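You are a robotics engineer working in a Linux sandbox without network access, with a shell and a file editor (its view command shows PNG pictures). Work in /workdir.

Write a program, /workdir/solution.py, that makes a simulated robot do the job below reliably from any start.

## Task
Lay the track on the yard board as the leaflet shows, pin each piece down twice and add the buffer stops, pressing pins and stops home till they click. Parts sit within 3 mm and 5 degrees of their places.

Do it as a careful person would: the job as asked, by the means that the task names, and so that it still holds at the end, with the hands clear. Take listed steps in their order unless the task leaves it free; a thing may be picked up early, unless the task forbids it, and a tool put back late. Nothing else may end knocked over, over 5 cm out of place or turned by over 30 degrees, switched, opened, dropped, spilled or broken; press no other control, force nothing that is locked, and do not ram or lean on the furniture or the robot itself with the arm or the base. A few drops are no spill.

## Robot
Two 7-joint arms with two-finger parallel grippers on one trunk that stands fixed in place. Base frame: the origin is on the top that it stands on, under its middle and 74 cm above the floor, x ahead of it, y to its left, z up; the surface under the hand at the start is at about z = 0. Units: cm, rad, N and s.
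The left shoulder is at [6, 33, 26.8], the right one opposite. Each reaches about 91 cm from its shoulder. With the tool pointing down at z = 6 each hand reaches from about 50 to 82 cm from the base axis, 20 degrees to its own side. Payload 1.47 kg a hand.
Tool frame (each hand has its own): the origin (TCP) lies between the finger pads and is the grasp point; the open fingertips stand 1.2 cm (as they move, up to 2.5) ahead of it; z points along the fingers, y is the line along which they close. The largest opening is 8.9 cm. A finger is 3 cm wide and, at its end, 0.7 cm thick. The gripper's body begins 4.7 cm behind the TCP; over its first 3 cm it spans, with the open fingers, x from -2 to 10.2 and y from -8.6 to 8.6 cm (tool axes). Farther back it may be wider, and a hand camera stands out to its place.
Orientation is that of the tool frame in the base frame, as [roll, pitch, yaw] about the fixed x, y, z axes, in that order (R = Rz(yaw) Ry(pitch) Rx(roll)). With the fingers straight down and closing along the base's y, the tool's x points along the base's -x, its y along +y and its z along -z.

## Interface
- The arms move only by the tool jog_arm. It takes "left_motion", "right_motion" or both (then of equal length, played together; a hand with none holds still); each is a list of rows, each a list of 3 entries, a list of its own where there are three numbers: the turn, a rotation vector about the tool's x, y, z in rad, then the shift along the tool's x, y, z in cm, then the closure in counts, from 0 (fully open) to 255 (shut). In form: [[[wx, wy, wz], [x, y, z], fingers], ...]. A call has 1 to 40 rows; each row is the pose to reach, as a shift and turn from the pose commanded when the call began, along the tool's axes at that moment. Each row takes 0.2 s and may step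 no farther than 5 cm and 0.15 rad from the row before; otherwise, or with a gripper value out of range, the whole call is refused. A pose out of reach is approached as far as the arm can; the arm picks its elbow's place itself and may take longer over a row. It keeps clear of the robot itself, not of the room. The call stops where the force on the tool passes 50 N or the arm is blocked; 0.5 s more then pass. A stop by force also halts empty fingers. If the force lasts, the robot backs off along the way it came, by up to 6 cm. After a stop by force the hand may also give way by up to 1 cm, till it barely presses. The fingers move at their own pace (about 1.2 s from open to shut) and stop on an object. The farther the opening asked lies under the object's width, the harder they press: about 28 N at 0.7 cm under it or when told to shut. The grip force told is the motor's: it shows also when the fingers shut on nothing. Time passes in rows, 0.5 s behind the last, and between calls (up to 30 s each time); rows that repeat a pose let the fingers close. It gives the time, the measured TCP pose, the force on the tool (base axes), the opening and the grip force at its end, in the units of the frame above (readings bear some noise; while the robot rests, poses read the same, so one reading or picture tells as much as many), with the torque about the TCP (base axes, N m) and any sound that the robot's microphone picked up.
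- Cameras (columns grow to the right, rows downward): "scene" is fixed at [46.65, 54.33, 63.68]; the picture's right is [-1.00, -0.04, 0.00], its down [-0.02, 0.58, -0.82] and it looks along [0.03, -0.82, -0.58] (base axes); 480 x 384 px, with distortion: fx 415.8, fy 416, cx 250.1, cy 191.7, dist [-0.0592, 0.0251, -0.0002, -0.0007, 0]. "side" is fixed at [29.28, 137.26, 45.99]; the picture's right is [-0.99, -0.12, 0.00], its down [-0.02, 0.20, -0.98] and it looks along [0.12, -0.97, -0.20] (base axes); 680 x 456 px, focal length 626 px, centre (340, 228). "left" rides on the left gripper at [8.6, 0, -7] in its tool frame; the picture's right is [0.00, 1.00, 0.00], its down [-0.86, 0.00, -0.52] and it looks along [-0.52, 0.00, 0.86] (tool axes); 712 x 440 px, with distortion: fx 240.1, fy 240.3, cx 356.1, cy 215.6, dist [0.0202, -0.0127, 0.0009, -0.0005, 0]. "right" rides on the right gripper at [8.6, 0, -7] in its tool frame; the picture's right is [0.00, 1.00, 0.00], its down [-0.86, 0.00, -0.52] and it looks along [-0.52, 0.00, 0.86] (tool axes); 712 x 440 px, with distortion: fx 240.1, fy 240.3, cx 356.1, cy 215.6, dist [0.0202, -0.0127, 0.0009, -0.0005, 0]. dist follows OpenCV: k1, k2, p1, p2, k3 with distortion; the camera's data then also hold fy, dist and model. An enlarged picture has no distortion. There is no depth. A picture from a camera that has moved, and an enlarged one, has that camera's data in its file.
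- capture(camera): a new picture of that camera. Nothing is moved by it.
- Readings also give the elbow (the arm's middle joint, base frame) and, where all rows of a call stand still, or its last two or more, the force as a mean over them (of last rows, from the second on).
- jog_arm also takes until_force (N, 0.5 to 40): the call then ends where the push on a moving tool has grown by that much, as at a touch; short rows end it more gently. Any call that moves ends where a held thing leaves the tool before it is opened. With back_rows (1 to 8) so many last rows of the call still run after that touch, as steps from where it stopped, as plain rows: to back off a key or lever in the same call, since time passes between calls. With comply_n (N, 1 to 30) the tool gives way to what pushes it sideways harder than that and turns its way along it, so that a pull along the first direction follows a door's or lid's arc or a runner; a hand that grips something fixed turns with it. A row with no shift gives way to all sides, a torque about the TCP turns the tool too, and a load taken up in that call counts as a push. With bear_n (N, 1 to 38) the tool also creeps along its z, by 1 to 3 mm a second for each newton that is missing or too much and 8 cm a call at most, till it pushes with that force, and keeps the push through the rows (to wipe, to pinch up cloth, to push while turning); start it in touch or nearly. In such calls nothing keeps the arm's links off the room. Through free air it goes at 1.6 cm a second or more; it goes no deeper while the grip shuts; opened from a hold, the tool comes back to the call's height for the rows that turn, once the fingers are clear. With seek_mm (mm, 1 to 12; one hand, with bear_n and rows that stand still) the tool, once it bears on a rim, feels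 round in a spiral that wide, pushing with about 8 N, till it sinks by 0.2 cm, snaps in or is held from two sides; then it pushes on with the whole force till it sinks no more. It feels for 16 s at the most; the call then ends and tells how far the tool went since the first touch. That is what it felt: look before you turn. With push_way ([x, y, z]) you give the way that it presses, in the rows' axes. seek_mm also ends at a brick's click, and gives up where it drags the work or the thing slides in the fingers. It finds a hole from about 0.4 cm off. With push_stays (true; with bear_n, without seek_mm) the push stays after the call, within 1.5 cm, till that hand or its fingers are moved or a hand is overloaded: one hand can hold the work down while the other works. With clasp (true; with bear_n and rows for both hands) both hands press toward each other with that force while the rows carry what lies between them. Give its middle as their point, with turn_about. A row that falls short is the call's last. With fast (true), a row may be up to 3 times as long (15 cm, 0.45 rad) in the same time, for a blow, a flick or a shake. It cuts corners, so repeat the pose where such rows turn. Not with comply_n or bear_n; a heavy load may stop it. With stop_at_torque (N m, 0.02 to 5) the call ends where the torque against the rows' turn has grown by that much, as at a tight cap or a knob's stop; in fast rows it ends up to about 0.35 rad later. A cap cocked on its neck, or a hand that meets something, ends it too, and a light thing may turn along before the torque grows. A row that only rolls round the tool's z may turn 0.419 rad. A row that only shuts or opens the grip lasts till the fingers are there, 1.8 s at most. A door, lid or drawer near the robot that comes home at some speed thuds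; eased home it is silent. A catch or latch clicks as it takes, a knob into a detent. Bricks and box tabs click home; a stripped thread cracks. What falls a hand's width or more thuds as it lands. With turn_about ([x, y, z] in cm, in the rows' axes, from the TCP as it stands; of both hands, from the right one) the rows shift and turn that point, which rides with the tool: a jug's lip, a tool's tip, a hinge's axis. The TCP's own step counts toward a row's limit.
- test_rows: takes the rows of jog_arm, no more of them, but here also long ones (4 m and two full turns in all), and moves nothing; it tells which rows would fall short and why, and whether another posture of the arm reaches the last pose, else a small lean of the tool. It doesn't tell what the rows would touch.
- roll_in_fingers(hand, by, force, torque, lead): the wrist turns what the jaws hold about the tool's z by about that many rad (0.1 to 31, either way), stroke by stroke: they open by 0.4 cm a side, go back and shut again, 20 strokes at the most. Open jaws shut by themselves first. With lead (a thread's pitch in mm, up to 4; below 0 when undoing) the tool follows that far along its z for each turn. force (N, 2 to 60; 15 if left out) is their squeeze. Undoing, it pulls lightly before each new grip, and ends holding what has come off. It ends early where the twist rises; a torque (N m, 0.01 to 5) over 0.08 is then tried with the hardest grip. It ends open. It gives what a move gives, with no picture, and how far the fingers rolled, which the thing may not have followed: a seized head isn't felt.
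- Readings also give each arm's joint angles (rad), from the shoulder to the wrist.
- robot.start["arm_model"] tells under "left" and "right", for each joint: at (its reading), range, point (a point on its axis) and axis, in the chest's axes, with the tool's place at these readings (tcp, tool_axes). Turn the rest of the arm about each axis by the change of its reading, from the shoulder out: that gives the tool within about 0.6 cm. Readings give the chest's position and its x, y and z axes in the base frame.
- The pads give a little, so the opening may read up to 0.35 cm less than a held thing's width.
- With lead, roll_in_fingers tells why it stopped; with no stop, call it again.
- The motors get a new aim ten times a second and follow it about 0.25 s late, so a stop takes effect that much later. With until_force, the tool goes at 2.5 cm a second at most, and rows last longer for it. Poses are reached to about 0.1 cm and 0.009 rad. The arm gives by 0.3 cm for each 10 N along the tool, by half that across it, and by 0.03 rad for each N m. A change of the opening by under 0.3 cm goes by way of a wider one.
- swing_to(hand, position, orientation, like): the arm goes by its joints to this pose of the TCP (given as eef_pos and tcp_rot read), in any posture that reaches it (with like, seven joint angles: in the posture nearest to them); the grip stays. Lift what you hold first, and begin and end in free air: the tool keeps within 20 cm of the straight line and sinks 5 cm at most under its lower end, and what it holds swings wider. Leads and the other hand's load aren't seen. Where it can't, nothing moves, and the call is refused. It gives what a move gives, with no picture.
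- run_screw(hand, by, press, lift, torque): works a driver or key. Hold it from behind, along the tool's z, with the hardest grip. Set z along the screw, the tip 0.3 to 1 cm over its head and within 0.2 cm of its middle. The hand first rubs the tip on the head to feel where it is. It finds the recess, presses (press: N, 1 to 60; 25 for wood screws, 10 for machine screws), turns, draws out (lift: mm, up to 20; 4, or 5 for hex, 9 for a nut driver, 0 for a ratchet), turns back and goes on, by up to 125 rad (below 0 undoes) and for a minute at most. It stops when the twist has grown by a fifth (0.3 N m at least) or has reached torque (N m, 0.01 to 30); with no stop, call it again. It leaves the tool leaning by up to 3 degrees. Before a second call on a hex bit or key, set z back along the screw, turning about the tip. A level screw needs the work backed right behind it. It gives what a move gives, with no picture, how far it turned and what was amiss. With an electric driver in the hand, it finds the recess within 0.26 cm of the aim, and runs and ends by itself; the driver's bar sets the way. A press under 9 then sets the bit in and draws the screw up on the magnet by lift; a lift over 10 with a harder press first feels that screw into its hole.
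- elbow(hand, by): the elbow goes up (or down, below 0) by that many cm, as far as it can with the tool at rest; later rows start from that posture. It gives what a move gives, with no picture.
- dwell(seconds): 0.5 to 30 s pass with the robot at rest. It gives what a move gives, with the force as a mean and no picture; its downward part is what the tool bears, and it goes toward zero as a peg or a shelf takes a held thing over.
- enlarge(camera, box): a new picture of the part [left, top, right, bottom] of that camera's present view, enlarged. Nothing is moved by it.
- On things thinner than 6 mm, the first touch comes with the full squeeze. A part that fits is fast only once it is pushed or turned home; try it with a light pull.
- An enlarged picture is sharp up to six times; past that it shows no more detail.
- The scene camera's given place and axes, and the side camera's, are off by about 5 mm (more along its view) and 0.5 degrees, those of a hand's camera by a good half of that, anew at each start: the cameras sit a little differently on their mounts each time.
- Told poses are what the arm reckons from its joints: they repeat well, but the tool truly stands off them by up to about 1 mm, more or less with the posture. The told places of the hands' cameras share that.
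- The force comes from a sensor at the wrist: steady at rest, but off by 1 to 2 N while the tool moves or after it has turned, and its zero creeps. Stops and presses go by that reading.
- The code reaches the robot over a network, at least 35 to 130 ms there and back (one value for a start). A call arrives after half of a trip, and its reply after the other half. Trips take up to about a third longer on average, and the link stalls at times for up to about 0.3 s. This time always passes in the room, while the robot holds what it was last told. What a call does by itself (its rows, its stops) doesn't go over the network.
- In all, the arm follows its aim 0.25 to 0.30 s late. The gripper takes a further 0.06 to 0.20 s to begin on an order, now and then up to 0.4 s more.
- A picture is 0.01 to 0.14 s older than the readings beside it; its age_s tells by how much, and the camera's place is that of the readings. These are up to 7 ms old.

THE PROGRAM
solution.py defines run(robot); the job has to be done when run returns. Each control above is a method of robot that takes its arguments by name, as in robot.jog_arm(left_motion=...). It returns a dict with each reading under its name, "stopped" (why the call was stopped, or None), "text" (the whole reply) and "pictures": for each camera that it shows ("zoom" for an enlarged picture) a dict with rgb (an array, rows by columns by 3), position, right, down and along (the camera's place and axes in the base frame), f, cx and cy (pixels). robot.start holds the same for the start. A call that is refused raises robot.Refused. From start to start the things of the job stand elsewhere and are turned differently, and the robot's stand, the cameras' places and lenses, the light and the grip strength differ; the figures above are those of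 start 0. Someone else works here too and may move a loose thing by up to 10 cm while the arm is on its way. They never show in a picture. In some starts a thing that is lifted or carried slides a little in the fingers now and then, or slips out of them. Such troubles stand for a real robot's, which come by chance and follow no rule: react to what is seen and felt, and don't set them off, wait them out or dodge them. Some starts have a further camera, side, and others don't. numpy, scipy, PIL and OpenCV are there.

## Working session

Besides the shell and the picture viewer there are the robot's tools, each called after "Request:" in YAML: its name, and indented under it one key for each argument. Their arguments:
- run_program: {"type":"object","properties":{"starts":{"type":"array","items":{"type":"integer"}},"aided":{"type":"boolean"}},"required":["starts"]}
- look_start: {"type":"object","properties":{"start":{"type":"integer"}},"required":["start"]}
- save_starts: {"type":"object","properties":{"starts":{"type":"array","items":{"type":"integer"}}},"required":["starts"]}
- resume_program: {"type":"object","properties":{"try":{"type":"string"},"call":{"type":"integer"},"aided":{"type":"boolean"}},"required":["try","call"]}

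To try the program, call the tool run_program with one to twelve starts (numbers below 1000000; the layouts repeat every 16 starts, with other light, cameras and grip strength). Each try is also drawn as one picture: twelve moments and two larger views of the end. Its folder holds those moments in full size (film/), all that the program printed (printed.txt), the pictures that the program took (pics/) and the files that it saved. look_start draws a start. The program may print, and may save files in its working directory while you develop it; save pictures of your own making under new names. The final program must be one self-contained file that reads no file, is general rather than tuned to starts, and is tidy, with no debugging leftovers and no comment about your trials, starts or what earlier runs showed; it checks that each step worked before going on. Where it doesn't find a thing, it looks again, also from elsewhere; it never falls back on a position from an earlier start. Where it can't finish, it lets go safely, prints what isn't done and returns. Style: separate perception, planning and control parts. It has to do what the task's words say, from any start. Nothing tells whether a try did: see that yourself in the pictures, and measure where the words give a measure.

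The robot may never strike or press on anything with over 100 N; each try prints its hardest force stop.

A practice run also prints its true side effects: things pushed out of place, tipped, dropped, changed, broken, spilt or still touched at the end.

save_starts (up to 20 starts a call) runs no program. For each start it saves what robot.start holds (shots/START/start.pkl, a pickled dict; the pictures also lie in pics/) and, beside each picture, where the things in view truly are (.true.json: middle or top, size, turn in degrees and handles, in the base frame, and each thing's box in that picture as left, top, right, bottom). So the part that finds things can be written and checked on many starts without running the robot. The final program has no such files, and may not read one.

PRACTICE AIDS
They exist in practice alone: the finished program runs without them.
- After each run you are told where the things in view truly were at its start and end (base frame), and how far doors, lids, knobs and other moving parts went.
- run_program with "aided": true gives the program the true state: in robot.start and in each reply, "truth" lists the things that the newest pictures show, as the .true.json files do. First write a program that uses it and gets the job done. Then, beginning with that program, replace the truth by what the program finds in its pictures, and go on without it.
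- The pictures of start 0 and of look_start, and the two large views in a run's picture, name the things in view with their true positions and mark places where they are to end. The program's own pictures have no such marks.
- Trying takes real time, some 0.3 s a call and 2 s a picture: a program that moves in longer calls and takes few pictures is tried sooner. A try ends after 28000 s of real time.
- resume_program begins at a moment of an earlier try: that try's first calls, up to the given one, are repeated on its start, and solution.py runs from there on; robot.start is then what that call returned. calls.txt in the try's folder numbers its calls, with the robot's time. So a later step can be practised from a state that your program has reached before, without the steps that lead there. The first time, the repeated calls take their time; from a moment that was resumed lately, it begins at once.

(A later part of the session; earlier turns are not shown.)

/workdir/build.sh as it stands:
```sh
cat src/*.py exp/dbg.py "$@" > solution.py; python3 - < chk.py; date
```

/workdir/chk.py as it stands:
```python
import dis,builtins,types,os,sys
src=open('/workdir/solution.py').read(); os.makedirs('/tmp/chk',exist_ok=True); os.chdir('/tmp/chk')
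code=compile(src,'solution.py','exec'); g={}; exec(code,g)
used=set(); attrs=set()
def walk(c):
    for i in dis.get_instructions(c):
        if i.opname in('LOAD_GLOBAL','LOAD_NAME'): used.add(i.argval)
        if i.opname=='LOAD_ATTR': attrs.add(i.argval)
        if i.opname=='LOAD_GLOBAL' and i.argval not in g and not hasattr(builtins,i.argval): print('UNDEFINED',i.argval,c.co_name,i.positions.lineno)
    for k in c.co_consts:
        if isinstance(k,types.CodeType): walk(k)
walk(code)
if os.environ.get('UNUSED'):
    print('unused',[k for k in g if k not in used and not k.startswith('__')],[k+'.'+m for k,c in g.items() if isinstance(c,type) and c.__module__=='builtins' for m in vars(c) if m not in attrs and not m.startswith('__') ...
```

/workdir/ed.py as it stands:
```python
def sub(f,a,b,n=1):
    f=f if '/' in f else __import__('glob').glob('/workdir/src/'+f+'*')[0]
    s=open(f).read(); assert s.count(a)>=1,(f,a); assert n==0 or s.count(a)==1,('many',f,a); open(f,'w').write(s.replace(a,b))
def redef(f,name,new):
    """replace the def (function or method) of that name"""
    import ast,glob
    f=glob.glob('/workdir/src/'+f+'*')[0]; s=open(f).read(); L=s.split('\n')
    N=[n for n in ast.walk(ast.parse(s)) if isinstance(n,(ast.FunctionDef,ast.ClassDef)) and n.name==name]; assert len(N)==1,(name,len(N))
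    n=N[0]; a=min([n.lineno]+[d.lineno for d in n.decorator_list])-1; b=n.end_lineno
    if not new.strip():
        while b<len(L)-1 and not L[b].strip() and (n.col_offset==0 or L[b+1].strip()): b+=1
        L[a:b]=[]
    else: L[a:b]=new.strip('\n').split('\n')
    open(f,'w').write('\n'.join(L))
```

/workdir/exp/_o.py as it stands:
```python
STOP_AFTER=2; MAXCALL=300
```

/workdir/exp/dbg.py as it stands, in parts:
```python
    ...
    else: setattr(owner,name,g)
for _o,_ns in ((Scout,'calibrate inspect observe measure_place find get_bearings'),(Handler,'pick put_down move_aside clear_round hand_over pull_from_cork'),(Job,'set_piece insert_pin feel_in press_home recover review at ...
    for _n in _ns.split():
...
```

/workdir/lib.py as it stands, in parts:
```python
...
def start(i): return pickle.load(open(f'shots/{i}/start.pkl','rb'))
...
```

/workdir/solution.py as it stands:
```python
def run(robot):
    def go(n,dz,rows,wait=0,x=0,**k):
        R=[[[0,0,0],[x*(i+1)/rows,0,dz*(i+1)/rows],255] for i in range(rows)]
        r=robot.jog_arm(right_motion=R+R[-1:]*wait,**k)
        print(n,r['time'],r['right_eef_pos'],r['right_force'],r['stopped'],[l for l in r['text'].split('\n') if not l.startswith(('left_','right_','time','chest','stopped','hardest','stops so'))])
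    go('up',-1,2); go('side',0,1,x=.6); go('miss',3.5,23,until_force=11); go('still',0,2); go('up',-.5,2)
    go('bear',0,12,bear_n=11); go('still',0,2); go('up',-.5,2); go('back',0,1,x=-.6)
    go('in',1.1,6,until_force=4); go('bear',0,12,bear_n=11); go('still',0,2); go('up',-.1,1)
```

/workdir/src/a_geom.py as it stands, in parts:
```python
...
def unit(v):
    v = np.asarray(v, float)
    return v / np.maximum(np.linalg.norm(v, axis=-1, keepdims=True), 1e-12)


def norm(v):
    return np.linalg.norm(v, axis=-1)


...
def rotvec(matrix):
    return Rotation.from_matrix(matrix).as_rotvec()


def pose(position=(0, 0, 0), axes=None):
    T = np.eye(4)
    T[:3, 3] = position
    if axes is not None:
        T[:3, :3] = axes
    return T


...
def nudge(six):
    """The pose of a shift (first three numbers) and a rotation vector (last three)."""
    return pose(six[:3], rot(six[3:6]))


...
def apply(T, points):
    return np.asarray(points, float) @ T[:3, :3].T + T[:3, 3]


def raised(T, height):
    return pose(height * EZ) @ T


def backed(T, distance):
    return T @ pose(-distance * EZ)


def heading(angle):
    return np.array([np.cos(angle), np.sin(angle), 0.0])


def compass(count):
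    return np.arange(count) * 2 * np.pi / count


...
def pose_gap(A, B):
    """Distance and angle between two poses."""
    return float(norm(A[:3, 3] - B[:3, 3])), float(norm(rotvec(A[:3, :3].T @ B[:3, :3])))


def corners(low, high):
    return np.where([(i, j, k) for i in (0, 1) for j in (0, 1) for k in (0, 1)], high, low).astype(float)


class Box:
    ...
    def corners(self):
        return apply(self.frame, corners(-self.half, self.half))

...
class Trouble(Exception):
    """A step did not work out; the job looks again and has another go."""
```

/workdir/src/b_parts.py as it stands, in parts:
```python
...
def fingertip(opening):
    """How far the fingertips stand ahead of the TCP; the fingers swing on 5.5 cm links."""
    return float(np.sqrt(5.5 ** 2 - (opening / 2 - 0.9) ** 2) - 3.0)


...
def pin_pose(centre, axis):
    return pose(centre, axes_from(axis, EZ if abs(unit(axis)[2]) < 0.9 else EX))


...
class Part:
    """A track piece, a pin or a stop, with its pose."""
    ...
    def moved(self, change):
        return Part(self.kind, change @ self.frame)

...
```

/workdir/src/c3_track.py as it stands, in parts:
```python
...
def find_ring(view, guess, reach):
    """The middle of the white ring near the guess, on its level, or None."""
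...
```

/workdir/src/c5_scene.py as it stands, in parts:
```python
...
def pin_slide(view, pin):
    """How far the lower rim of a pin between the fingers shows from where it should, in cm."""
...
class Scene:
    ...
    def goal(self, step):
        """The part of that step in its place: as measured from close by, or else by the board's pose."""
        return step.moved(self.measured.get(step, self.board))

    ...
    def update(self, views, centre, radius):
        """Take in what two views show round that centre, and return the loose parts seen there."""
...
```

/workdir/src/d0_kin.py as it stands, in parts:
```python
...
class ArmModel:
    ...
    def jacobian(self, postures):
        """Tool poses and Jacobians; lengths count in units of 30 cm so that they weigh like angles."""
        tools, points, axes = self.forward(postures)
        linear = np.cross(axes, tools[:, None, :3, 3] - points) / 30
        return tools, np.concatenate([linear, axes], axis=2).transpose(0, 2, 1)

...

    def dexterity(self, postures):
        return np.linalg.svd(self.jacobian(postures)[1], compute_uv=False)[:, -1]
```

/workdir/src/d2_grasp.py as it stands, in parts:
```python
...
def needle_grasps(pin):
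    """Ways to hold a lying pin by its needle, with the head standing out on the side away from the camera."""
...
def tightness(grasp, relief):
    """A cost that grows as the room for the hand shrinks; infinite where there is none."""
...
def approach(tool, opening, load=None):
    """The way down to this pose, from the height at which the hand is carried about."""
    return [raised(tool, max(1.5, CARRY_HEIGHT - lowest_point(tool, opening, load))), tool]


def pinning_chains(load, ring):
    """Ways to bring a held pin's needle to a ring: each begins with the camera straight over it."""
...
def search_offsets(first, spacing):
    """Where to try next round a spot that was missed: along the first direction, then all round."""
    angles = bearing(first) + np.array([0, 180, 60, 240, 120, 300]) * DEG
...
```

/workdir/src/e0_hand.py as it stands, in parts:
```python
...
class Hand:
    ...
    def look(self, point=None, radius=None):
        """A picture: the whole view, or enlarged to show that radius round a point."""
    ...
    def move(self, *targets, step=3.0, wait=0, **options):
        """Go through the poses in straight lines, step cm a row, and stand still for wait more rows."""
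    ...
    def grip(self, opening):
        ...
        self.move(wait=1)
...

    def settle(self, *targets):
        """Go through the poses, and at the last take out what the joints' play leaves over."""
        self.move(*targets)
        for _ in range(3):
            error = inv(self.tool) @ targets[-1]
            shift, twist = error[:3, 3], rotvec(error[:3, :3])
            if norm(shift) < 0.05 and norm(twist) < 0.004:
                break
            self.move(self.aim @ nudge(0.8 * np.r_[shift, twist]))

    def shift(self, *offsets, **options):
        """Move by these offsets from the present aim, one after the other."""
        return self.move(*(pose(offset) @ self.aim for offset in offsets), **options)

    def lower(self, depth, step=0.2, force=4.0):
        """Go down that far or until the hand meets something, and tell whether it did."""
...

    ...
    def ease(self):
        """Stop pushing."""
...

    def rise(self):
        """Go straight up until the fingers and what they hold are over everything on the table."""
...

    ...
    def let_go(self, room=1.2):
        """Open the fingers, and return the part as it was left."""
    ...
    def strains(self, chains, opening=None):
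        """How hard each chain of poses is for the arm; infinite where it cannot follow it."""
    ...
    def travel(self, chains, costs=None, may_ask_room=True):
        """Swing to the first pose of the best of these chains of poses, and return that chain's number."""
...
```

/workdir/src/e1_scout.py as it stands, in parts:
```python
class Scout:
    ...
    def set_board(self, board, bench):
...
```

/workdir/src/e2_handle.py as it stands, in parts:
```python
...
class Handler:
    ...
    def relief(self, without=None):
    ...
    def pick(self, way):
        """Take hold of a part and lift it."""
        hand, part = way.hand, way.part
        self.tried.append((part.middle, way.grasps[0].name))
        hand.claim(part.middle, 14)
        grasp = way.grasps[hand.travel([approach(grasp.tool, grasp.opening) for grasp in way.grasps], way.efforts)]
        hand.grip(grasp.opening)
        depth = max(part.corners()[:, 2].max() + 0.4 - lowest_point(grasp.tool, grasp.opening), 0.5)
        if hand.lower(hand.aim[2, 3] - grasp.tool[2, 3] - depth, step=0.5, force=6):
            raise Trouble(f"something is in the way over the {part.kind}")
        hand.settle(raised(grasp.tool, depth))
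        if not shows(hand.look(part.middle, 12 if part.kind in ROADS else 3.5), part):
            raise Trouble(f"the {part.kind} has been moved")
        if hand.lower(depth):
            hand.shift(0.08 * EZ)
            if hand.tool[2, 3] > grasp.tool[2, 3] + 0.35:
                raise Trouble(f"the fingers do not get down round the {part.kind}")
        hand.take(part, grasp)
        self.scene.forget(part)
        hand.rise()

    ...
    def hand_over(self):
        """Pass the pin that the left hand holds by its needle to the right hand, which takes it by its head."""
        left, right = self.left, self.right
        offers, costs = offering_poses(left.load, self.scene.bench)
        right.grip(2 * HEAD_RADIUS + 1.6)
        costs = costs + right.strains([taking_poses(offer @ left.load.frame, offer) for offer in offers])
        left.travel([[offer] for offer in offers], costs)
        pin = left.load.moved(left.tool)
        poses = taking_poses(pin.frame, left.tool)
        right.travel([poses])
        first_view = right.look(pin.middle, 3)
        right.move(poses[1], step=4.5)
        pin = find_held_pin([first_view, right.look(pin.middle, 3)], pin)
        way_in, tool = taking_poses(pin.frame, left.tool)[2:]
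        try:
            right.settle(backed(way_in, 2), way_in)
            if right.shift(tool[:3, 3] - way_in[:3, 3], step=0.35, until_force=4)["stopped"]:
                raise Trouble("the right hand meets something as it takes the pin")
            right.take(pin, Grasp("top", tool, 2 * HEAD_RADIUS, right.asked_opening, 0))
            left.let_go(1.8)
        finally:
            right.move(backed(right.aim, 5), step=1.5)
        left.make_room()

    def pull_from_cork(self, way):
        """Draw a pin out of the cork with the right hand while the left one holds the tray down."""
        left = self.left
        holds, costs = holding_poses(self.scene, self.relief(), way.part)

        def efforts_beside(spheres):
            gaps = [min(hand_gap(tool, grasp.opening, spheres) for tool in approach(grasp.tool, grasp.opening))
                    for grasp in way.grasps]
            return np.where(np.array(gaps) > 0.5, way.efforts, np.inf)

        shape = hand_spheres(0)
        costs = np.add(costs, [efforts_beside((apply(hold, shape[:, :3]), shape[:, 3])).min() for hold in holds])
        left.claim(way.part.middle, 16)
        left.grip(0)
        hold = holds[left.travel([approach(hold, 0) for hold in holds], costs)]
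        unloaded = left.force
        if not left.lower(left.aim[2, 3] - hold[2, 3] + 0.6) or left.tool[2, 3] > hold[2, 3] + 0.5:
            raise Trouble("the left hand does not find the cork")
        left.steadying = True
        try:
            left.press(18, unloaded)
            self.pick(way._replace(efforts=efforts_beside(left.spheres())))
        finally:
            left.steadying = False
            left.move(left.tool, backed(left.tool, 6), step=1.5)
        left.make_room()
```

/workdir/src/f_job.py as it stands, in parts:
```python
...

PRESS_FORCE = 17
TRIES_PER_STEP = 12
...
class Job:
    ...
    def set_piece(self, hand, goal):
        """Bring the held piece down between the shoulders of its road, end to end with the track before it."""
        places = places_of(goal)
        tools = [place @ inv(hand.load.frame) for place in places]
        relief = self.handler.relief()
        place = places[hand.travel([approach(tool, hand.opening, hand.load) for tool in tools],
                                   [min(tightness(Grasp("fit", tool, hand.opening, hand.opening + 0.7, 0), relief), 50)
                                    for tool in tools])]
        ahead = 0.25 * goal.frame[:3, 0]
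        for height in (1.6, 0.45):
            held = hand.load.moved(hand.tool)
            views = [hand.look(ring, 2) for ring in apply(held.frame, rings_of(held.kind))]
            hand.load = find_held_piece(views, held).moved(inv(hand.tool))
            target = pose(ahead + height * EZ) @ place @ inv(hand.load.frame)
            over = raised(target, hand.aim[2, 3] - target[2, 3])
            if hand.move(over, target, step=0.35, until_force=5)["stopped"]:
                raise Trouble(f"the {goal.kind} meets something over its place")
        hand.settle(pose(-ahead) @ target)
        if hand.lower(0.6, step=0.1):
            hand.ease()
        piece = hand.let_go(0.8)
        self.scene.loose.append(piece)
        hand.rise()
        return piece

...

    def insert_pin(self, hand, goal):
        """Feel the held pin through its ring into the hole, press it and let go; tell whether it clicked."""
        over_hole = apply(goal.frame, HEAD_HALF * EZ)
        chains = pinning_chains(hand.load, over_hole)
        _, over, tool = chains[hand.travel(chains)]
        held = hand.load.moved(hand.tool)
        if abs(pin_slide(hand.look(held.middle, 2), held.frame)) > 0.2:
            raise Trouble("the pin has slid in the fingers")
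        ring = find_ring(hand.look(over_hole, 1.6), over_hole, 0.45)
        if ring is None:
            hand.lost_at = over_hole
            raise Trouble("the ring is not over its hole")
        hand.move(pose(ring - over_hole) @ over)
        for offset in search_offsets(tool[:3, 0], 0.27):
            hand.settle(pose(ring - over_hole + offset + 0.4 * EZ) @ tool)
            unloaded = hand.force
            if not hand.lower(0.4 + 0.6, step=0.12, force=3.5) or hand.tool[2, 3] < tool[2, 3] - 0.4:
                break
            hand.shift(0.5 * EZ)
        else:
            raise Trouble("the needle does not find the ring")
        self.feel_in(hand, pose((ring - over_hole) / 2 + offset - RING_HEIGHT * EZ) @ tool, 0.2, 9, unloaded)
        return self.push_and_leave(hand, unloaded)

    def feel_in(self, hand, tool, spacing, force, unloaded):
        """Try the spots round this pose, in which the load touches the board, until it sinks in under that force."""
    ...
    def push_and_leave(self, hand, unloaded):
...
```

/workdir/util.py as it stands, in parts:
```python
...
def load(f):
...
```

```bash
cd /workdir && python3 - <<'E'
from ed import *
redef('e0','settle','''
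    def settle(self, *targets):
        """Go through the poses, and at the last take out what the joints' play leaves over."""
        if pose_gap(self.aim, targets[-1])[0] > 0.01:
            self.move(*targets)
        points = [fingertip(self.opening) * EZ] if self.load is None else self.load.corners()
        for _ in range(2):
            error = inv(self.tool) @ targets[-1]
            if norm((apply(error, points) - points) * (1, 1, 0.5)).max() < 0.07:
                break
            self.move(self.aim @ nudge(0.8 * np.r_[error[:3, 3], rotvec(error[:3, :3])]))
''')
redef('e0','press','''
    def press(self, force):
        """Push straight down until that force is met, then let up; tell how far the tool sank."""
        top = self.tool[2, 3]
        self.shift((1.5 + force / 6) * self.planner.model.pressing_way(self.posture), step=0.25, until_force=force)
        return top - self.tool[2, 3]
''')
redef('e0','ease','''
    def bear_down(self, force):
        """Push down with that force, and keep it up until the hand is moved."""
        way = unit(self.planner.model.pressing_way(self.posture)) @ self.aim[:3, :3]
        self.move(wait=11, bear_n=force, push_way=way.tolist(), push_stays=True)
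''')
sub('d0','''    def dexterity(self''','''    def pressing_way(self, posture):
        """Where to aim, for each cm down, so that the yielding joints push straight down and not aside."""
        linear = self.jacobian(posture)[1][0, :3]
        give = linear @ linear[2]
        return -np.r_[np.clip(0.6 * give[:2] / give[2], -0.5, 0.5), 1]

    def dexterity(self''')
sub('e2','''        hand.grip(grasp.opening)
        depth''','''        hand.asked_opening = grasp.opening
        depth''')
sub('e2','''        right.grip(2 * HEAD_RADIUS + 1.6)
''','''        right.asked_opening = 2 * HEAD_RADIUS + 1.6
''')
sub('e2','''        unloaded = left.force
''','')
sub('e2','left.press(18, unloaded)','left.bear_down(18)')
sub('e2','left.move(left.tool, backed(left.tool, 6), step=1.5)','left.move(raised(left.aim, 2), backed(raised(left.aim, 2), 5), step=1.5)')
sub('f_job','''        if hand.lower(0.6, step=0.1):
            hand.ease()
''','''        hand.lower(0.6, step=0.12)
''')
redef('f_job','insert_pin','''
    def insert_pin(self, hand, goal):
        """Feel the held pin through its ring into the hole, press it and let go; tell whether it clicked."""
        over_hole = apply(goal.frame, HEAD_HALF * EZ)
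        chains = pinning_chains(hand.load, over_hole)
        _, over, tool = chains[hand.travel(chains)]
        held = hand.load.moved(hand.tool)
        if abs(pin_slide(hand.look(held.middle, 2), held.frame)) > 0.2:
            raise Trouble("the pin has slid in the fingers")
        ring = find_ring(hand.look(over_hole, 1.6), over_hole, 0.45)
        if ring is None:
            hand.lost_at = over_hole
            raise Trouble("the ring is not over its hole")
        way = [pose(ring - over_hole) @ over]
        for offset in search_offsets(tool[:3, 0], 0.27):
            hand.settle(*way, pose(ring - over_hole + offset + 0.4 * EZ) @ tool)
            if not hand.lower(0.4 + 0.6, step=0.14, force=3.5) or hand.tool[2, 3] < tool[2, 3] - 0.4:
                return self.push_in(hand, pose((ring - over_hole) / 2 + offset - RING_HEIGHT * EZ) @ tool, 0.2)
            way = [raised(hand.aim, 0.6)]
        raise Trouble("the needle does not find the ring")
''')
redef('f_job','feel_in','''
    def push_in(self, hand, tool, spacing):
        """Press at spots round this pose, in which the load touches the board, until it sinks; then let go of it.

        Tells whether it clicked.
        """
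        clicks = self.link.clicks
        for offset in search_offsets(tool[:3, 0], spacing):
            hand.move(pose(offset + 0.3 * EZ) @ tool)
            hand.press(3)
            if hand.press(FEELING_FORCE) > 0.17 or self.link.clicks > clicks:
                if self.link.clicks == clicks:
                    hand.press(PRESSING_FORCE)
                hand.let_go()
                hand.rise()
                return self.link.clicks > clicks
            hand.shift(0.4 * EZ)
        raise Trouble(f"the {hand.load.kind} does not find its hole")
''')
redef('f_job','push_and_leave','')
sub('f_job','PRESS_FORCE = 17','FEELING_FORCE, PRESSING_FORCE = 12, 22')
sub('f_job','''        unloaded = hand.force
        hand.lower(hand.aim[2, 3] - tool[2, 3] + 0.2, step=0.15)
        clicked = hand.press(PRESS_FORCE + 6, unloaded)
        seated = abs(hand.tool[2, 3] - tool[2, 3]) < 0.2
        hand.ease()
        hand.rise()
        if not (clicked or seated):
''','''        clicks = self.link.clicks
        hand.lower(hand.aim[2, 3] - tool[2, 3] + 0.2, step=0.15)
        hand.press(PRESSING_FORCE)
        seated = self.link.clicks > clicks or abs(hand.tool[2, 3] - tool[2, 3]) < 0.2
        hand.rise()
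        if not seated:
''')
sub('f_job','''        unloaded = hand.force
        self.feel_in(hand, tool, 0.25, 9, unloaded)
        if not self.push_and_leave(hand, unloaded):
''','''        if not self.push_in(hand, tool, 0.25):
''')
sub('exp/dbg.py','feel_in','push_in')
E
echo "MAXCALL=1100" > exp/_o.py; sh build.sh exp/_o.py
```

```text
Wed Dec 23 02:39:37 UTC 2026
```

Request:
run_program:
  starts: [32,33,37,40,47,35]
  aided: true

```text
start 32: the program ran to its end; ended at 1313 s after 817 calls; force stops 0; side effects: none; picture: runs/025_start32/film.png
truly, at the start (base frame, cm): yard board middle [47.4, -41.7, 1.6], turned 135.0 degrees; ballasted track point middle [51.8, -20.9, 1.8], turned 135.0 degrees; ballasted straight track middle [83.7, -49.0, 1.8], turned 134.0 degrees; ballasted straight track middle [70.1, -35.2, 1.8], turned 134.0 degrees; ballasted curved track middle [65.1, -40.1, 1.8], turned 134.0 degrees; ballasted straight track middle [78.7, -53.9, 1.8], turned 134.0 degrees; push pin middle [17.7, -7.6, 0.6], turned -118.0 degrees; push pin middle [27.0, -3.3, 0.6], turned -128.0 degrees; push pin middle [41.4, -3.1, 1.2], turned 147.0 degrees; push pin middle [28.8, 7.6, 0.6], turned 78.0 degrees; push pin middle [42.8, 1.2, 0.6], turned -20.0 degrees; push pin middle [60.0, -15.0, 0.6], turned -55.0 degrees; push pin middle [30.7, -13.1, 0.6], turned 147.0 degrees; push pin middle [45.7, -26.2, 1.6], turned 5.0 degrees; push pin middle [54.6, -31.5, 1.2], turned -177.0 degrees; push pin middle [45.8, -9.1, 1.2], turned 0.0 degrees
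truly, at the end (base frame, cm): yard board middle [47.2, -41.7, 1.6], turned 135.0 degrees; ballasted track point middle [61.0, -52.8, 2.6], turned 135.0 degrees; ballasted straight track middle [33.8, -33.0, 2.6], turned -45.0 degrees; ballasted straight track middle [50.4, -40.0, 2.6], turned 135.0 degrees; ballasted curved track middle [46.6, -44.0, 2.6], turned 146.0 degrees; ballasted straight track middle [38.5, -28.3, 2.6], turned -45.0 degrees; push pin middle [66.5, -56.0, 3.1], turned 45.0 degrees; push pin middle [34.3, -24.1, 3.1], turned 51.0 degrees; push pin middle [58.1, -47.7, 3.1], turned 77.0 degrees; push pin middle [54.6, -44.2, 3.1], turned 106.0 degrees; push pin middle [46.2, -35.9, 3.1], turned 109.0 degrees; push pin middle [51.7, -47.3, 3.1], turned 40.0 degrees; push pin middle [42.7, -32.4, 3.1], turned 48.0 degrees; push pin middle [38.0, -37.1, 3.1], turned 75.0 degrees; push pin middle [41.6, -40.6, 3.1], turned -41.0 degrees; push pin middle [20.7, -2.4, 0.6], turned 30.0 degrees
Giving up: the pin does not go into its place
Not done: 1 x pin, 2 x stop
817 calls 1 troubles

start 33: the program ran to its end; ended at 425 s after 293 calls; force stops 0; side effects: none; picture: runs/025_start33/film.png
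truly, at the start (base frame, cm): yard board middle [36.8, -31.1, 1.6], turned 135.0 degrees; ballasted track point middle [41.2, -10.3, 1.8], turned 135.0 degrees; ballasted straight track middle [74.7, -36.7, 1.8], turned 132.0 degrees; ballasted straight track middle [61.6, -22.4, 1.8], turned 132.0 degrees; ballasted curved track middle [56.4, -27.1, 1.8], turned 132.0 degrees; ballasted straight track middle [69.5, -41.4, 1.8], turned 132.0 degrees; push pin middle [37.8, -14.7, 1.2], turned 155.0 degrees; push pin middle [19.9, 14.6, 0.6], turned 79.0 degrees; push pin middle [49.1, -6.3, 0.6], turned -122.0 degrees; push pin middle [16.0, 11.5, 0.6], turned 109.0 degrees; push pin middle [44.8, -2.2, 0.6], turned -121.0 degrees; push pin middle [24.5, 14.4, 1.2], turned -38.0 degrees; push pin middle [19.4, 18.9, 0.6], turned 164.0 degrees; push pin middle [42.0, 1.7, 1.6], turned 152.0 degrees; push pin middle [10.1, 0.7, 0.6], turned -156.0 degrees; push pin middle [44.1, 0.9, 0.6], turned 167.0 degrees
truly, at the end (base frame, cm): yard board middle [36.8, -31.1, 1.6], turned 135.0 degrees; ballasted track point middle [50.5, -42.2, 2.6], turned 135.0 degrees; ballasted straight track middle [74.7, -36.7, 1.8], turned 132.0 degrees; ballasted straight track middle [49.4, -27.8, 0.5], turned 135.0 degrees; ballasted curved track middle [56.4, -27.1, 1.8], turned 132.0 degrees; ballasted straight track middle [69.5, -41.4, 1.8], turned 132.0 degrees; push pin middle [56.0, -45.5, 3.1], turned 75.0 degrees; push pin middle [19.9, 14.6, 0.6], turned 79.0 degrees; push pin middle [49.1, -6.3, 0.6], turned -122.0 degrees; push pin middle [16.0, 11.5, 0.6], turned 109.0 degrees; push pin middle [44.8, -2.2, 0.6], turned -121.0 degrees; push pin middle [47.6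, -37.1, 3.1], turned 76.0 degrees; push pin middle [19.4, 18.9, 0.6], turned 164.0 degrees; push pin middle [42.0, 1.7, 1.6], turned 152.0 degrees; push pin middle [10.1, 0.7, 0.6], turned -156.0 degrees; push pin middle [44.1, 0.9, 0.6], turned 167.0 degrees
Giving up: the straight does not go into its place
Not done: 3 x straight, 1 x curve, 8 x pin, 2 x stop
293 calls 14 troubles

start 37: the program ran to its end; ended at 651 s after 442 calls; force stops 0; side effects: none; picture: runs/025_start37/film.png
truly, at the start (base frame, cm): yard board middle [47.4, -41.7, 1.6], turned 135.0 degrees; ballasted track point middle [51.8, -20.9, 1.8], turned 135.0 degrees; ballasted straight track middle [85.3, -47.9, 1.8], turned 132.0 degrees; ballasted straight track middle [72.3, -33.5, 1.8], turned 132.0 degrees; ballasted curved track middle [67.1, -38.2, 1.8], turned 132.0 degrees; ballasted straight track middle [80.1, -52.6, 1.8], turned 132.0 degrees; push pin middle [44.5, -25.4, 0.6], turned 59.0 degrees; push pin middle [32.7, 3.7, 0.6], turned -16.0 degrees; push pin middle [42.8, 1.7, 0.6], turned 16.0 degrees; push pin middle [50.8, -27.8, 1.2], turned -161.0 degrees; push pin middle [27.5, -13.6, 0.6], turned 144.0 degrees; push pin middle [52.9, -7.2, 0.6], turned -120.0 degrees; push pin middle [36.9, -3.3, 1.2], turned 45.0 degrees; push pin middle [41.1, -20.0, 0.7], turned -46.0 degrees; push pin middle [37.1, -13.4, 2.5], turned 153.0 degrees; push pin middle [20.4, -9.5, 0.6], turned 104.0 degrees
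truly, at the end (base frame, cm): yard board middle [47.4, -41.7, 1.6], turned 135.0 degrees; ballasted track point middle [61.1, -52.9, 2.6], turned 135.0 degrees; ballasted straight track middle [33.9, -32.9, 2.6], turned -45.0 degrees; ballasted straight track middle [50.5, -40.0, 2.6], turned 135.0 degrees; ballasted curved track middle [46.7, -43.9, 2.6], turned 146.0 degrees; ballasted straight track middle [38.7, -28.2, 2.6], turned -45.0 degrees; push pin middle [44.5, -25.4, 0.6], turned 59.0 degrees; push pin middle [42.8, -32.4, 3.1], turned 21.0 degrees; push pin middle [46.3, -35.9, 3.1], turned 65.0 degrees; push pin middle [50.8, -27.8, 1.2], turned -161.0 degrees; push pin middle [58.2, -47.7, 3.1], turned 77.0 degrees; push pin middle [66.6, -56.1, 3.1], turned 40.0 degrees; push pin middle [36.9, -3.3, 1.2], turned 45.0 degrees; push pin middle [41.1, -20.0, 0.7], turned -46.0 degrees; push pin middle [37.1, -13.4, 2.5], turned 153.0 degrees; push pin middle [54.7, -44.2, 3.1], turned 73.0 degrees
Giving up: the pin does not go into its place
Not done: 5 x pin, 2 x stop
442 calls 12 troubles

start 40: the program ran to its end; ended at 839 s after 582 calls; force stops 0; side effects: none; picture: runs/025_start40/film.png
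truly, at the start (base frame, cm): yard board middle [43.9, -31.1, 1.6], turned 135.0 degrees; ballasted track point middle [48.2, -10.3, 1.8], turned 135.0 degrees; ballasted straight track middle [81.2, -37.9, 1.8], turned 135.0 degrees; ballasted straight track middle [67.5, -24.2, 1.8], turned 135.0 degrees; ballasted curved track middle [62.5, -29.1, 1.8], turned 135.0 degrees; ballasted straight track middle [76.2, -42.8, 1.8], turned 135.0 degrees; push pin middle [50.2, -2.3, 1.2], turned -101.0 degrees; push pin middle [57.5, -17.2, 0.6], turned -47.0 degrees; push pin middle [16.5, 2.0, 0.6], turned -45.0 degrees; push pin middle [18.3, -11.1, 0.6], turned -29.0 degrees; push pin middle [10.9, -2.0, 0.6], turned 174.0 degrees; push pin middle [22.8, -1.0, 0.6], turned 24.0 degrees; push pin middle [43.7, 7.2, 0.6], turned 77.0 degrees; push pin middle [43.9, -13.7, 1.2], turned 166.0 degrees; push pin middle [37.7, 1.4, 1.2], turned 69.0 degrees; push pin middle [24.3, 11.7, 0.6], turned -22.0 degrees
truly, at the end (base frame, cm): yard board middle [43.7, -31.2, 1.6], turned 135.0 degrees; ballasted track point middle [57.4, -42.2, 2.6], turned 135.0 degrees; ballasted straight track middle [30.3, -22.5, 2.6], turned -45.0 degrees; ballasted straight track middle [46.8, -29.5, 2.6], turned 135.0 degrees; ballasted curved track middle [43.1, -33.5, 2.6], turned 147.0 degrees; ballasted straight track middle [34.9, -17.8, 2.6], turned 135.0 degrees; push pin middle [63.0, -45.4, 3.1], turned 104.0 degrees; push pin middle [38.0, -30.1, 3.1], turned -24.0 degrees; push pin middle [39.1, -21.9, 3.1], turned 61.0 degrees; push pin middle [42.6, -25.4, 3.1], turned 15.0 degrees; push pin middle [10.9, -2.0, 0.6], turned 174.0 degrees; push pin middle [30.7,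 -13.6, 3.1], turned 46.0 degrees; push pin middle [48.2, -36.7, 3.1], turned 103.0 degrees; push pin middle [54.6, -37.1, 3.1], turned 107.0 degrees; push pin middle [37.7, 1.4, 1.2], turned 69.0 degrees; push pin middle [51.1, -33.7, 3.1], turned 109.0 degrees
Giving up: the pin does not go into its place
Not done: 2 x pin, 2 x stop
582 calls 15 troubles

start 47: the program ran to its end; ended at 1075 s after 720 calls; force stops 0; side effects: none; picture: runs/025_start47/film.png
truly, at the start (base frame, cm): yard board middle [47.0, -41.6, 1.6], turned -43.0 degrees; ballasted track point middle [48.3, -17.4, 1.8], turned 135.0 degrees; ballasted straight track middle [82.4, -45.3, 1.8], turned 134.0 degrees; ballasted straight track middle [68.9, -31.3, 1.8], turned 134.0 degrees; ballasted curved track middle [63.9, -36.1, 1.8], turned 134.0 degrees; ballasted straight track middle [77.3, -50.1, 1.8], turned 134.0 degrees; push pin middle [24.9, -11.0, 0.6], turned 34.0 degrees; push pin middle [28.9, 12.6, 0.6], turned 64.0 degrees; push pin middle [32.0, 4.4, 1.2], turned -60.0 degrees; push pin middle [24.0, 9.6, 0.6], turned -60.0 degrees; push pin middle [16.4, -6.0, 0.6], turned 19.0 degrees; push pin middle [18.8, 0.9, 0.6], turned 33.0 degrees; push pin middle [53.2, -30.9, 0.6], turned -155.0 degrees; push pin middle [28.2, -14.2, 0.6], turned 76.0 degrees; push pin middle [37.9, 4.5, 0.6], turned 58.0 degrees; push pin middle [18.0, -14.3, 0.6], turned -85.0 degrees
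truly, at the end (base frame, cm): yard board middle [46.9, -41.6, 1.6], turned -43.0 degrees; ballasted track point middle [32.8, -31.0, 2.6], turned -43.0 degrees; ballasted straight track middle [60.7, -49.9, 2.6], turned 137.0 degrees; ballasted straight track middle [43.8, -43.4, 2.6], turned 137.0 degrees; ballasted curved track middle [47.5, -39.3, 2.6], turned -32.0 degrees; ballasted straight track middle [56.1, -54.7, 2.6], turned 137.0 degrees; push pin middle [39.5, -39.4, 3.1], turned -15.0 degrees; push pin middle [51.8, -50.8, 3.1], turned 76.0 degrees; push pin middle [42.3, -36.2, 3.1], turned 14.0 degrees; push pin middle [35.9, -36.0, 3.1], turned 32.0 degrees; push pin middle [52.6, -42.6, 3.1], turned 44.0 degrees; push pin middle [60.4, -58.8, 3.1], turned 44.0 degrees; push pin middle [65.0, -53.9, 3.1], turned 39.0 degrees; push pin middle [48.1, -47.4, 3.1], turned 77.0 degrees; push pin middle [56.3, -45.9, 3.1], turned 48.0 degrees; push pin middle [27.2, -28.0, 3.1], turned -27.0 degrees
Done.
719 calls 4 troubles

start 35: the program ran to its end; ended at 913 s after 623 calls; force stops 0; side effects: none; picture: runs/025_start35/film.png
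truly, at the start (base frame, cm): yard board middle [43.9, -31.1, 1.6], turned 135.0 degrees; ballasted track point middle [48.2, -10.3, 1.8], turned 135.0 degrees; ballasted straight track middle [82.6, -37.2, 1.8], turned 139.0 degrees; ballasted straight track middle [67.9, -24.6, 1.8], turned 139.0 degrees; ballasted curved track middle [63.3, -29.9, 1.8], turned 139.0 degrees; ballasted straight track middle [78.0, -42.5, 1.8], turned 139.0 degrees; push pin middle [19.6, 1.0, 0.6], turned -175.0 degrees; push pin middle [31.6, 7.5, 1.2], turned 44.0 degrees; push pin middle [25.5, 0.2, 0.6], turned 91.0 degrees; push pin middle [42.0, 10.2, 0.6], turned 150.0 degrees; push pin middle [16.8, 9.7, 0.6], turned 156.0 degrees; push pin middle [60.0, -6.6, 0.6], turned 113.0 degrees; push pin middle [30.8, 12.0, 1.2], turned 118.0 degrees; push pin middle [16.2, -8.5, 0.6], turned -136.0 degrees; push pin middle [19.6, 12.2, 0.6], turned 3.0 degrees; push pin middle [37.7, 2.8, 1.2], turned -172.0 degrees
truly, at the end (base frame, cm): yard board middle [43.7, -31.2, 1.6], turned 135.0 degrees; ballasted track point middle [57.5, -42.3, 2.6], turned 135.0 degrees; ballasted straight track middle [30.2, -22.5, 2.6], turned -45.0 degrees; ballasted straight track middle [46.8, -29.6, 2.6], turned 135.0 degrees; ballasted curved track middle [43.0, -33.4, 2.6], turned 147.0 degrees; ballasted straight track middle [34.9, -17.8, 2.6], turned 136.0 degrees; push pin middle [39.1, -21.9, 3.1], turned 10.0 degrees; push pin middle [31.6, 7.5, 1.2], turned 44.0 degrees; push pin middle [51.1, -33.7, 3.1], turned 103.0 degrees; push pin middle [63.0, -45.5, 3.1], turned -108.0 degrees; push pin middle [30.7, -13.7, 3.1], turned 178.0 degrees; push pin middle [39.3, -13.8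, 0.6], turned -89.0 degrees; push pin middle [38.0, -30.1, 3.1], turned 31.0 degrees; push pin middle [54.6, -37.2, 3.1], turned 107.0 degrees; push pin middle [42.6, -25.4, 3.1], turned 78.0 degrees; push pin middle [48.2, -36.8, 3.1], turned 71.0 degrees
Giving up: the pin does not go into its place
Not done: 2 x pin, 2 x stop
623 calls 15 troubles
```

```bash
cd /workdir; cat > tb <<'E'
#!/bin/bash
for d in runs/$1_*; do echo "== ${d#runs/}: $(grep -E '^!!|^> (move_aside|press_home|pull_from|clear_round)' $d/log.txt | cut -c3-${W:-95} | head -${N:-7} | tr '\n' ';')"; done
E
chmod +x tb; ./tb 025; W=200 ./lg 025_32 | tail -32
```

```text
== 025_start32: move_aside  pin(32.14,-9.09,0.60|101,0);move_aside  pin(42.19,-12.53,0.60|-172,0);move_aside  pin(2.49,-12.50,1.81|138,0); 442 pick the right hand missed the pin;move_aside  pin(9.93,-26.92,0.60|-100,0);move_aside  pin(12.04,-9.64,1.12|0,90);move_aside  pin(2.66,-12.45,1.20|138,0);
== 025_start33:  82 pick the right hand lost its load; 83 observe the right arm's swing ended early: stopped (right hand): the held thing left the ; 200 set_piece the right hand lost its load;clear_round  straight(-6.52,-11.22,0.85|-0,0) 3.50; 212 clear_round no hand can get at the straight;clear_round  straight(-6.56,-11.20,0.85|-0,0) 3.50; 220 clear_round no hand can get at the straight;
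== 025_start35:  279 hand_over the left hand lost its load; 361 pick the pin has been moved; 403 inspect the pin is not where it was;move_aside  pin(28.76,-20.03,1.20|143,0);move_aside  pin(39.28,-22.00,1.20|73,0);move_aside  pin(14.84,-9.59,0.60|46,0);clear_round  pin(14.84,-9.59,0.60|46,0) 3.50;
== 025_start37: pull_from_cork  Way(8.1 pin(27.12,-12.60,3.19|0,-90) right [('top', 2.6, 0)]); 376 pull_from_cork the left arm finds no clear way;pull_from_cork  Way(8.1 pin(27.15,-12.60,3.40|0,-90) right [('top', 2.6, 0)]); 382 pull_from_cork the left arm finds no clear way;pull_from_cork  Way(8.1 pin(27.13,-12.60,3.30|0,-90) right [('top', 2.6, 0)]); 388 pull_from_cork the left arm finds no clear way;pull_from_cork  Way(8.1 pin(27.15,-12.60,3.29|0,-90) right [('top', 2.6, 0)]);
== 025_start40:  299 pick the pin has been moved; 309 inspect the pin is not where it was;move_aside  pin(26.53,-27.26,0.60|32,0);move_aside  pin(26.57,-18.78,1.20|24,0);clear_round  pin(26.57,-18.78,1.20|24,0) 3.50; 469 clear_round no hand can get at the pin;move_aside  pin(0.14,-18.57,0.60|-92,0);
== 025_start47: move_aside  pin(37.32,-27.54,0.60|10,0); 463 pick the pin has been moved; 507 inspect the pin is not where it was; 519 hand_over swing_to was refused: it found no way there; nothing moved;move_aside  pin(3.36,-12.26,0.60|158,0); 569 pick the fingers do not get down round the pin;move_aside  pin(3.33,-12.25,0.60|158,0);
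> move_aside  pin(45.83,-8.68,0.60|-15,0)
> pick  Way(20.1 pin(45.83,-8.68,0.60|-15,0) left [('ends', 3.1, 2.0)])
> put_down  left
STEP 14 call 765
> attempt  pin(50.00,-13.61,3.80|0,-90)
> find  
> inspect  pin(45.83,-8.75,0.59|-15,-0) left
> observe  [45.83 -8.75  0.59] 5.00 left None pin(45.83,-8.75,0.59|-15,-0)
PAIR 767 769 x [21.15, -3.05, 0.59] 5 cpu0.1 pin(45.78,-8.75,0.60|-15,0) doubts tray 
> move_aside  pin(45.78,-8.75,0.60|-15,0)
> pick  Way(24.3 pin(45.78,-8.75,0.60|-15,0) right [('across', 2.6, 0.0)])
> put_down  right
STEP 14 call 781
> attempt  pin(50.00,-13.61,3.80|0,-90)
> find  
> inspect  pin(45.85,-8.70,0.63|-15,-0) left
> observe  [45.85 -8.7   0.63] 5.00 left None pin(45.85,-8.70,0.63|-15,-0)
PAIR 784 786 x [21.1, -3.08, 0.63] 5 cpu0.3 pin(45.84,-8.68,0.60|-15,0) doubts tray 
> move_aside  pin(45.84,-8.68,0.60|-15,0)
> pick  Way(26.1 pin(45.84,-8.68,0.60|-15,0) left [('ends', 3.1, 2.0)])
> put_down  left
STEP 14 call 798
> attempt  pin(50.00,-13.61,3.80|0,-90)
> find  
> inspect  pin(45.82,-8.69,0.63|-15,-0) left
> observe  [45.82 -8.69  0.63] 5.00 left None pin(45.82,-8.69,0.63|-15,-0)
PAIR 800 802 x [21.11, -3.1, 0.63] 5 cpu0.1 pin(45.77,-8.71,0.60|-15,0) doubts tray 
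> move_aside  pin(45.77,-8.71,0.60|-15,0)
> pick  Way(30.3 pin(45.77,-8.71,0.60|-15,0) right [('across', 2.6, 0.0)])
> put_down  right
> stand_clear 
> recover 
```

View /workdir/runs/025_start47/film.png

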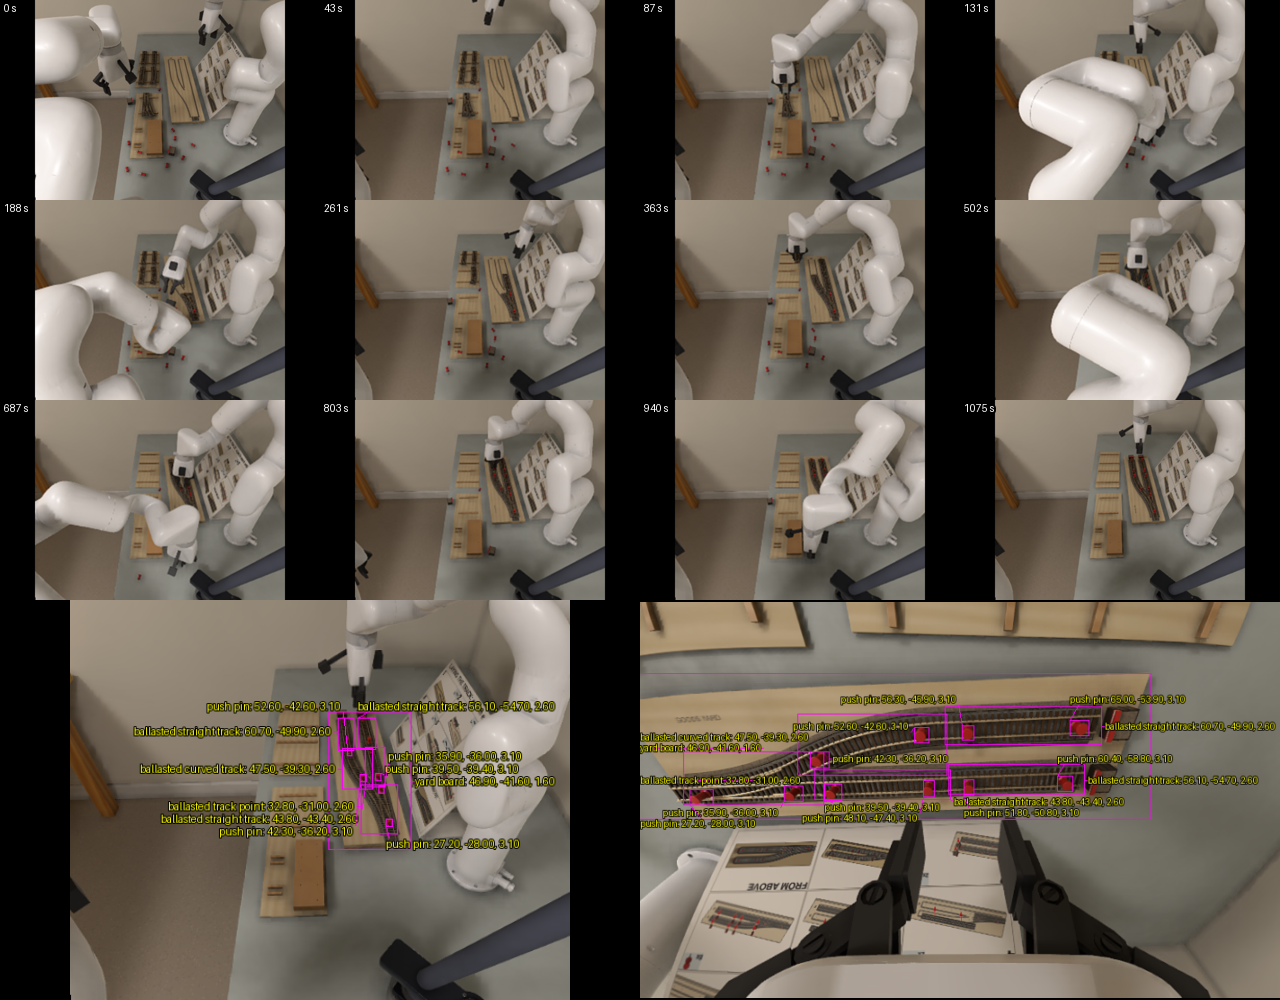

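```bash
cd /workdir && cat >> lib.py <<'E'
def rd(r): return 'runs/'+r.replace('_','_start')
def loadjob(r,n):
    """the job as at the last attempt begun at or before call n, with the readings of the last picture at or before n"""
    d=rd(r); pick=lambda c:pickle.load(open([f for f in sorted(glob.glob(d+'/%s0*.pkl'%c)+glob.glob(d+'/%s1*.pkl'%c)) if int(f[-8:-4])<=n][-1],'rb'))
    st=pick('s')
    class Rb: pass
    rb=Rb(); rb.start=dict(st['start']); rb.start['pictures']={h:dict(p,rgb=np.zeros((440,712,3))) for h,p in st['start']['pictures'].items()}
    J=Job(rb); sc=J.scene; vars(sc).update(st['scene'])
    try: J.link.readings.update(pick('v')['read'])
    except IndexError: pass
    sc.loose=[Part(*p) for p in st['loose']]; sc.done=[STEPS[k] for k in st['done']]; sc.measured={STEPS[k]:v for k,v in st['measured'].items()}
    for h in (J.left,J.right): vars(h).update(st['hands'][h.side]); h.load=h.load and Part(*h.load)
    J.scout.set_board(sc.board,sc.bench); J.uv=lambda p:apply(inv(sc.bench),p); J.xy=lambda *p:apply(sc.bench,p)
    J.near=lambda *p:min(sc.loose,key=lambda q:norm(J.uv(q.middle)[:2]-p))
    return J
E
python3 - <<'E'
from lib import *
J=loadjob('025_32',803); p=J.near(45.8,-8.7); r=J.handler.relief(p)
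for g in needle_grasps(p): print(tightness(g,r),J.left.strains([approach(g.tool,g.opening)]))
print([ (q.kind,J.uv(q.middle)) for q in J.scene.loose])
# left needle strain by place and yaw
for u,v in ((46,-8),(40,-4),(36,-7),(50,-18),(30,-27),(20,-27),(15,-10),(10,-27),(5,-27),(5,-12)):
    P=[Part('pin',pin_pose(J.xy(u,v,.6),J.scene.bench[:3,:3]@heading(a))) for a in compass(24)]
    print(u,v,J.left.strains([approach(needle_grasps(q)[0].tool,1.5) for q in P],1.5).round(0))
E
W=200 ./lg 025_33 74 86; W=200 ./lg 025_33 190 203
```

```text
0 [3.857]
0 [3.858]
0 [3.76]
0 [3.76]
0 [3.809]
0 [3.809]
0 [3.711]
0 [3.712]
[('stop', array([ 38.581, -20.944,   2.6  ])), ('stop', array([34.702, -4.432,  2.   ])), ('pin', array([45.818, -8.691,  0.63 ]))]
46 -8 [ 2. inf inf inf  2.  1.  1.  1.  0.  0.  0.  0.  0.  0.  0.  0.  0.  0.  0.  0.  0.  1.  3.  4.]
40 -4 [1. 2. 1. 1. 1. 1. 1. 1. 0. 0. 0. 0. 0. 0. 0. 0. 0. 0. 0. 0. 0. 1. 3. 3.]
36 -7 [1. 1. 1. 1. 1. 1. 1. 1. 0. 0. 0. 0. 0. 0. 0. 0. 0. 0. 0. 0. 0. 1. 1. 2.]
50 -18 [2. 2. 1. 1. 1. 1. 1. 1. 1. 0. 0. 0. 0. 0. 0. 0. 0. 0. 0. 0. 1. 1. 1. 3.]
30 -27 [1. 2. 1. 1. 1. 1. 1. 1. 1. 1. 0. 0. 0. 0. 0. 0. 0. 0. 0. 0. 0. 0. 0. 1.]
20 -27 [2. 2. 1. 1. 1. 1. 1. 1. 1. 1. 0. 0. 0. 0. 0. 0. 0. 0. 0. 0. 0. 0. 0. 1.]
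15 -10 [2. 1. 1. 1. 1. 1. 1. 1. 2. 2. 3. 3. 3. 2. 2. 1. 1. 0. 0. 0. 0. 0. 1. 1.]
10 -27 [ 3.  2.  2.  2.  3.  4. inf inf inf inf inf inf inf inf inf inf inf inf inf  4.  3.  2.  1.  2.]
5 -27 [inf inf inf inf inf inf inf inf inf inf inf inf inf inf inf inf inf inf inf inf inf inf inf inf]
5 -12 [inf inf inf inf inf inf inf inf inf inf inf inf inf inf inf inf inf inf inf inf inf inf inf inf]
# 74 jog r t117 [-24.11 -10.07  17.24] F [0.9 0.1 0.6] w 4.45   
# 75 pic r
PAIR 73 75 x [51.78, -41.23, 2.95] 10 cpu0.9 point(-17.68,-3.39,2.95|-1,0) doubts tray 
= ring_error point(-17.68,-3.39,2.95|-1,0) point(-17.80,-3.34,2.95|-0,0) -> 0.23
> pick  Way(0.8 point(-17.68,-3.39,2.95|-1,0) right [('fit', 5.1, 0.0)])
# 76 swi r t121 [-22.05  -3.16   8.52] F [ 0.  -0.4 -0.3] w 4.45   
# 77 jog r t123 [-22.02  -3.1    5.82] F [-0.4  0.3  0.1] w 5.04 uf  
# 78 jog r t124 [-22.02  -3.15   5.86] F [-0.1 -0.2  0. ] w 5.04   
# 79 pic r
# 80 jog r t126 [-22.04  -3.14   4.95] F [0.3 0.1 0.4] w 5.04 uf  
# 81 jog r t127 [-22.02  -3.16   4.95] F [0.8 0.5 0.5] w 3.68   
# 82 jog r t129 [-22.07  -3.12   9.1 ] F [0.2 0.2 0.4] w 1.36   
!! 82 pick the right hand lost its load
> recover 
> observe  [-22.07  -3.12   1.  ] 14.00 right
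# 83 swi r t129 [-22.08  -3.13   9.09] F [-0.4  0.4  2. ] w 0.0  stopped (right hand): the held thing left the tool; the commanded pose is now the measured one 
!! 83 observe the right arm's swing ended early: stopped (right hand): the held thing left the tool; the commanded pose is now the measured one
STEP 0 call 83
> attempt  point(58.29,19.09,2.95|-135,0)
> measure_place  point(58.29,19.09,2.95|-135,0)
# 84 swi r t132 [-11.59 -10.16  16.44] F [ 0.3 -0.1  0.6] w 0.0   
# 85 pic r
# 86 jog r t134 [-24.07 -10.11  16.42] F [-0.1 -0.1  0.6] w 0.0   
# 190 swi r t279 [-17.2  -16.53  16.47] F [0.  0.3 0.1] w 2.31   
# 191 pic r
# 192 jog r t281 [ -4.71 -17.22  16.46] F [-0.2  0.1  0. ] w 2.31   
# 193 pic r
PAIR 191 193 x [61.54, -22.38, 2.15] 10 cpu0.6 curve(-10.99,-16.67,2.15|9,0) straight(-11.32,-23.64,2.15|-3,0) doubts tray 
= ring_error straight(-11.32,-23.64,2.15|-3,0) straight(-0.99,-3.38,2.95|-0,0) -> 22.99
> pick  Way(0.6 straight(-11.32,-23.64,2.15|-3,0) right [('fit', 4.7, np.float64(0.0))])
# 194 swi r t285 [-11.32 -23.65   8.48] F [0.  0.  0.2] w 2.31   
# 195 jog r t287 [-11.27 -23.62   5.08] F [-0.1 -0.2 -0.1] w 4.72 uf  
# 196 pic r
# 197 jog r t289 [-11.29 -23.63   4.11] F [0.3 0.1 0.3] w 4.72 uf  
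# 198 jog r t291 [-11.29 -23.63   4.11] F [ 0.  -0.2  0.5] w 3.28   
# 199 jog r t292 [-11.23 -23.63   9.05] F [ 0.  -0.3  0. ] w 3.28   
> set_piece  right straight(-0.99,-3.38,2.95|-0,0)
# 200 swi r t294 [ -6.05 -13.48   9.04] F [ 0.2 -0.1  0.5] w 0.0  stopped (right hand): the held thing left the tool; the commanded pose is now the measured one 
!! 200 set_piece the right hand lost its load
> recover 
> observe  [ -6.05 -13.48   1.  ] 14.00 right
# 201 swi r t296 [-16.32 -14.08  20.5 ] F [ 0.2 -0.1  0.3] w 0.0   
# 202 pic r
# 203 jog r t297 [-5.45 -3.23 20.46] F [-0.1  0.4  0.3] w 0.0   
```

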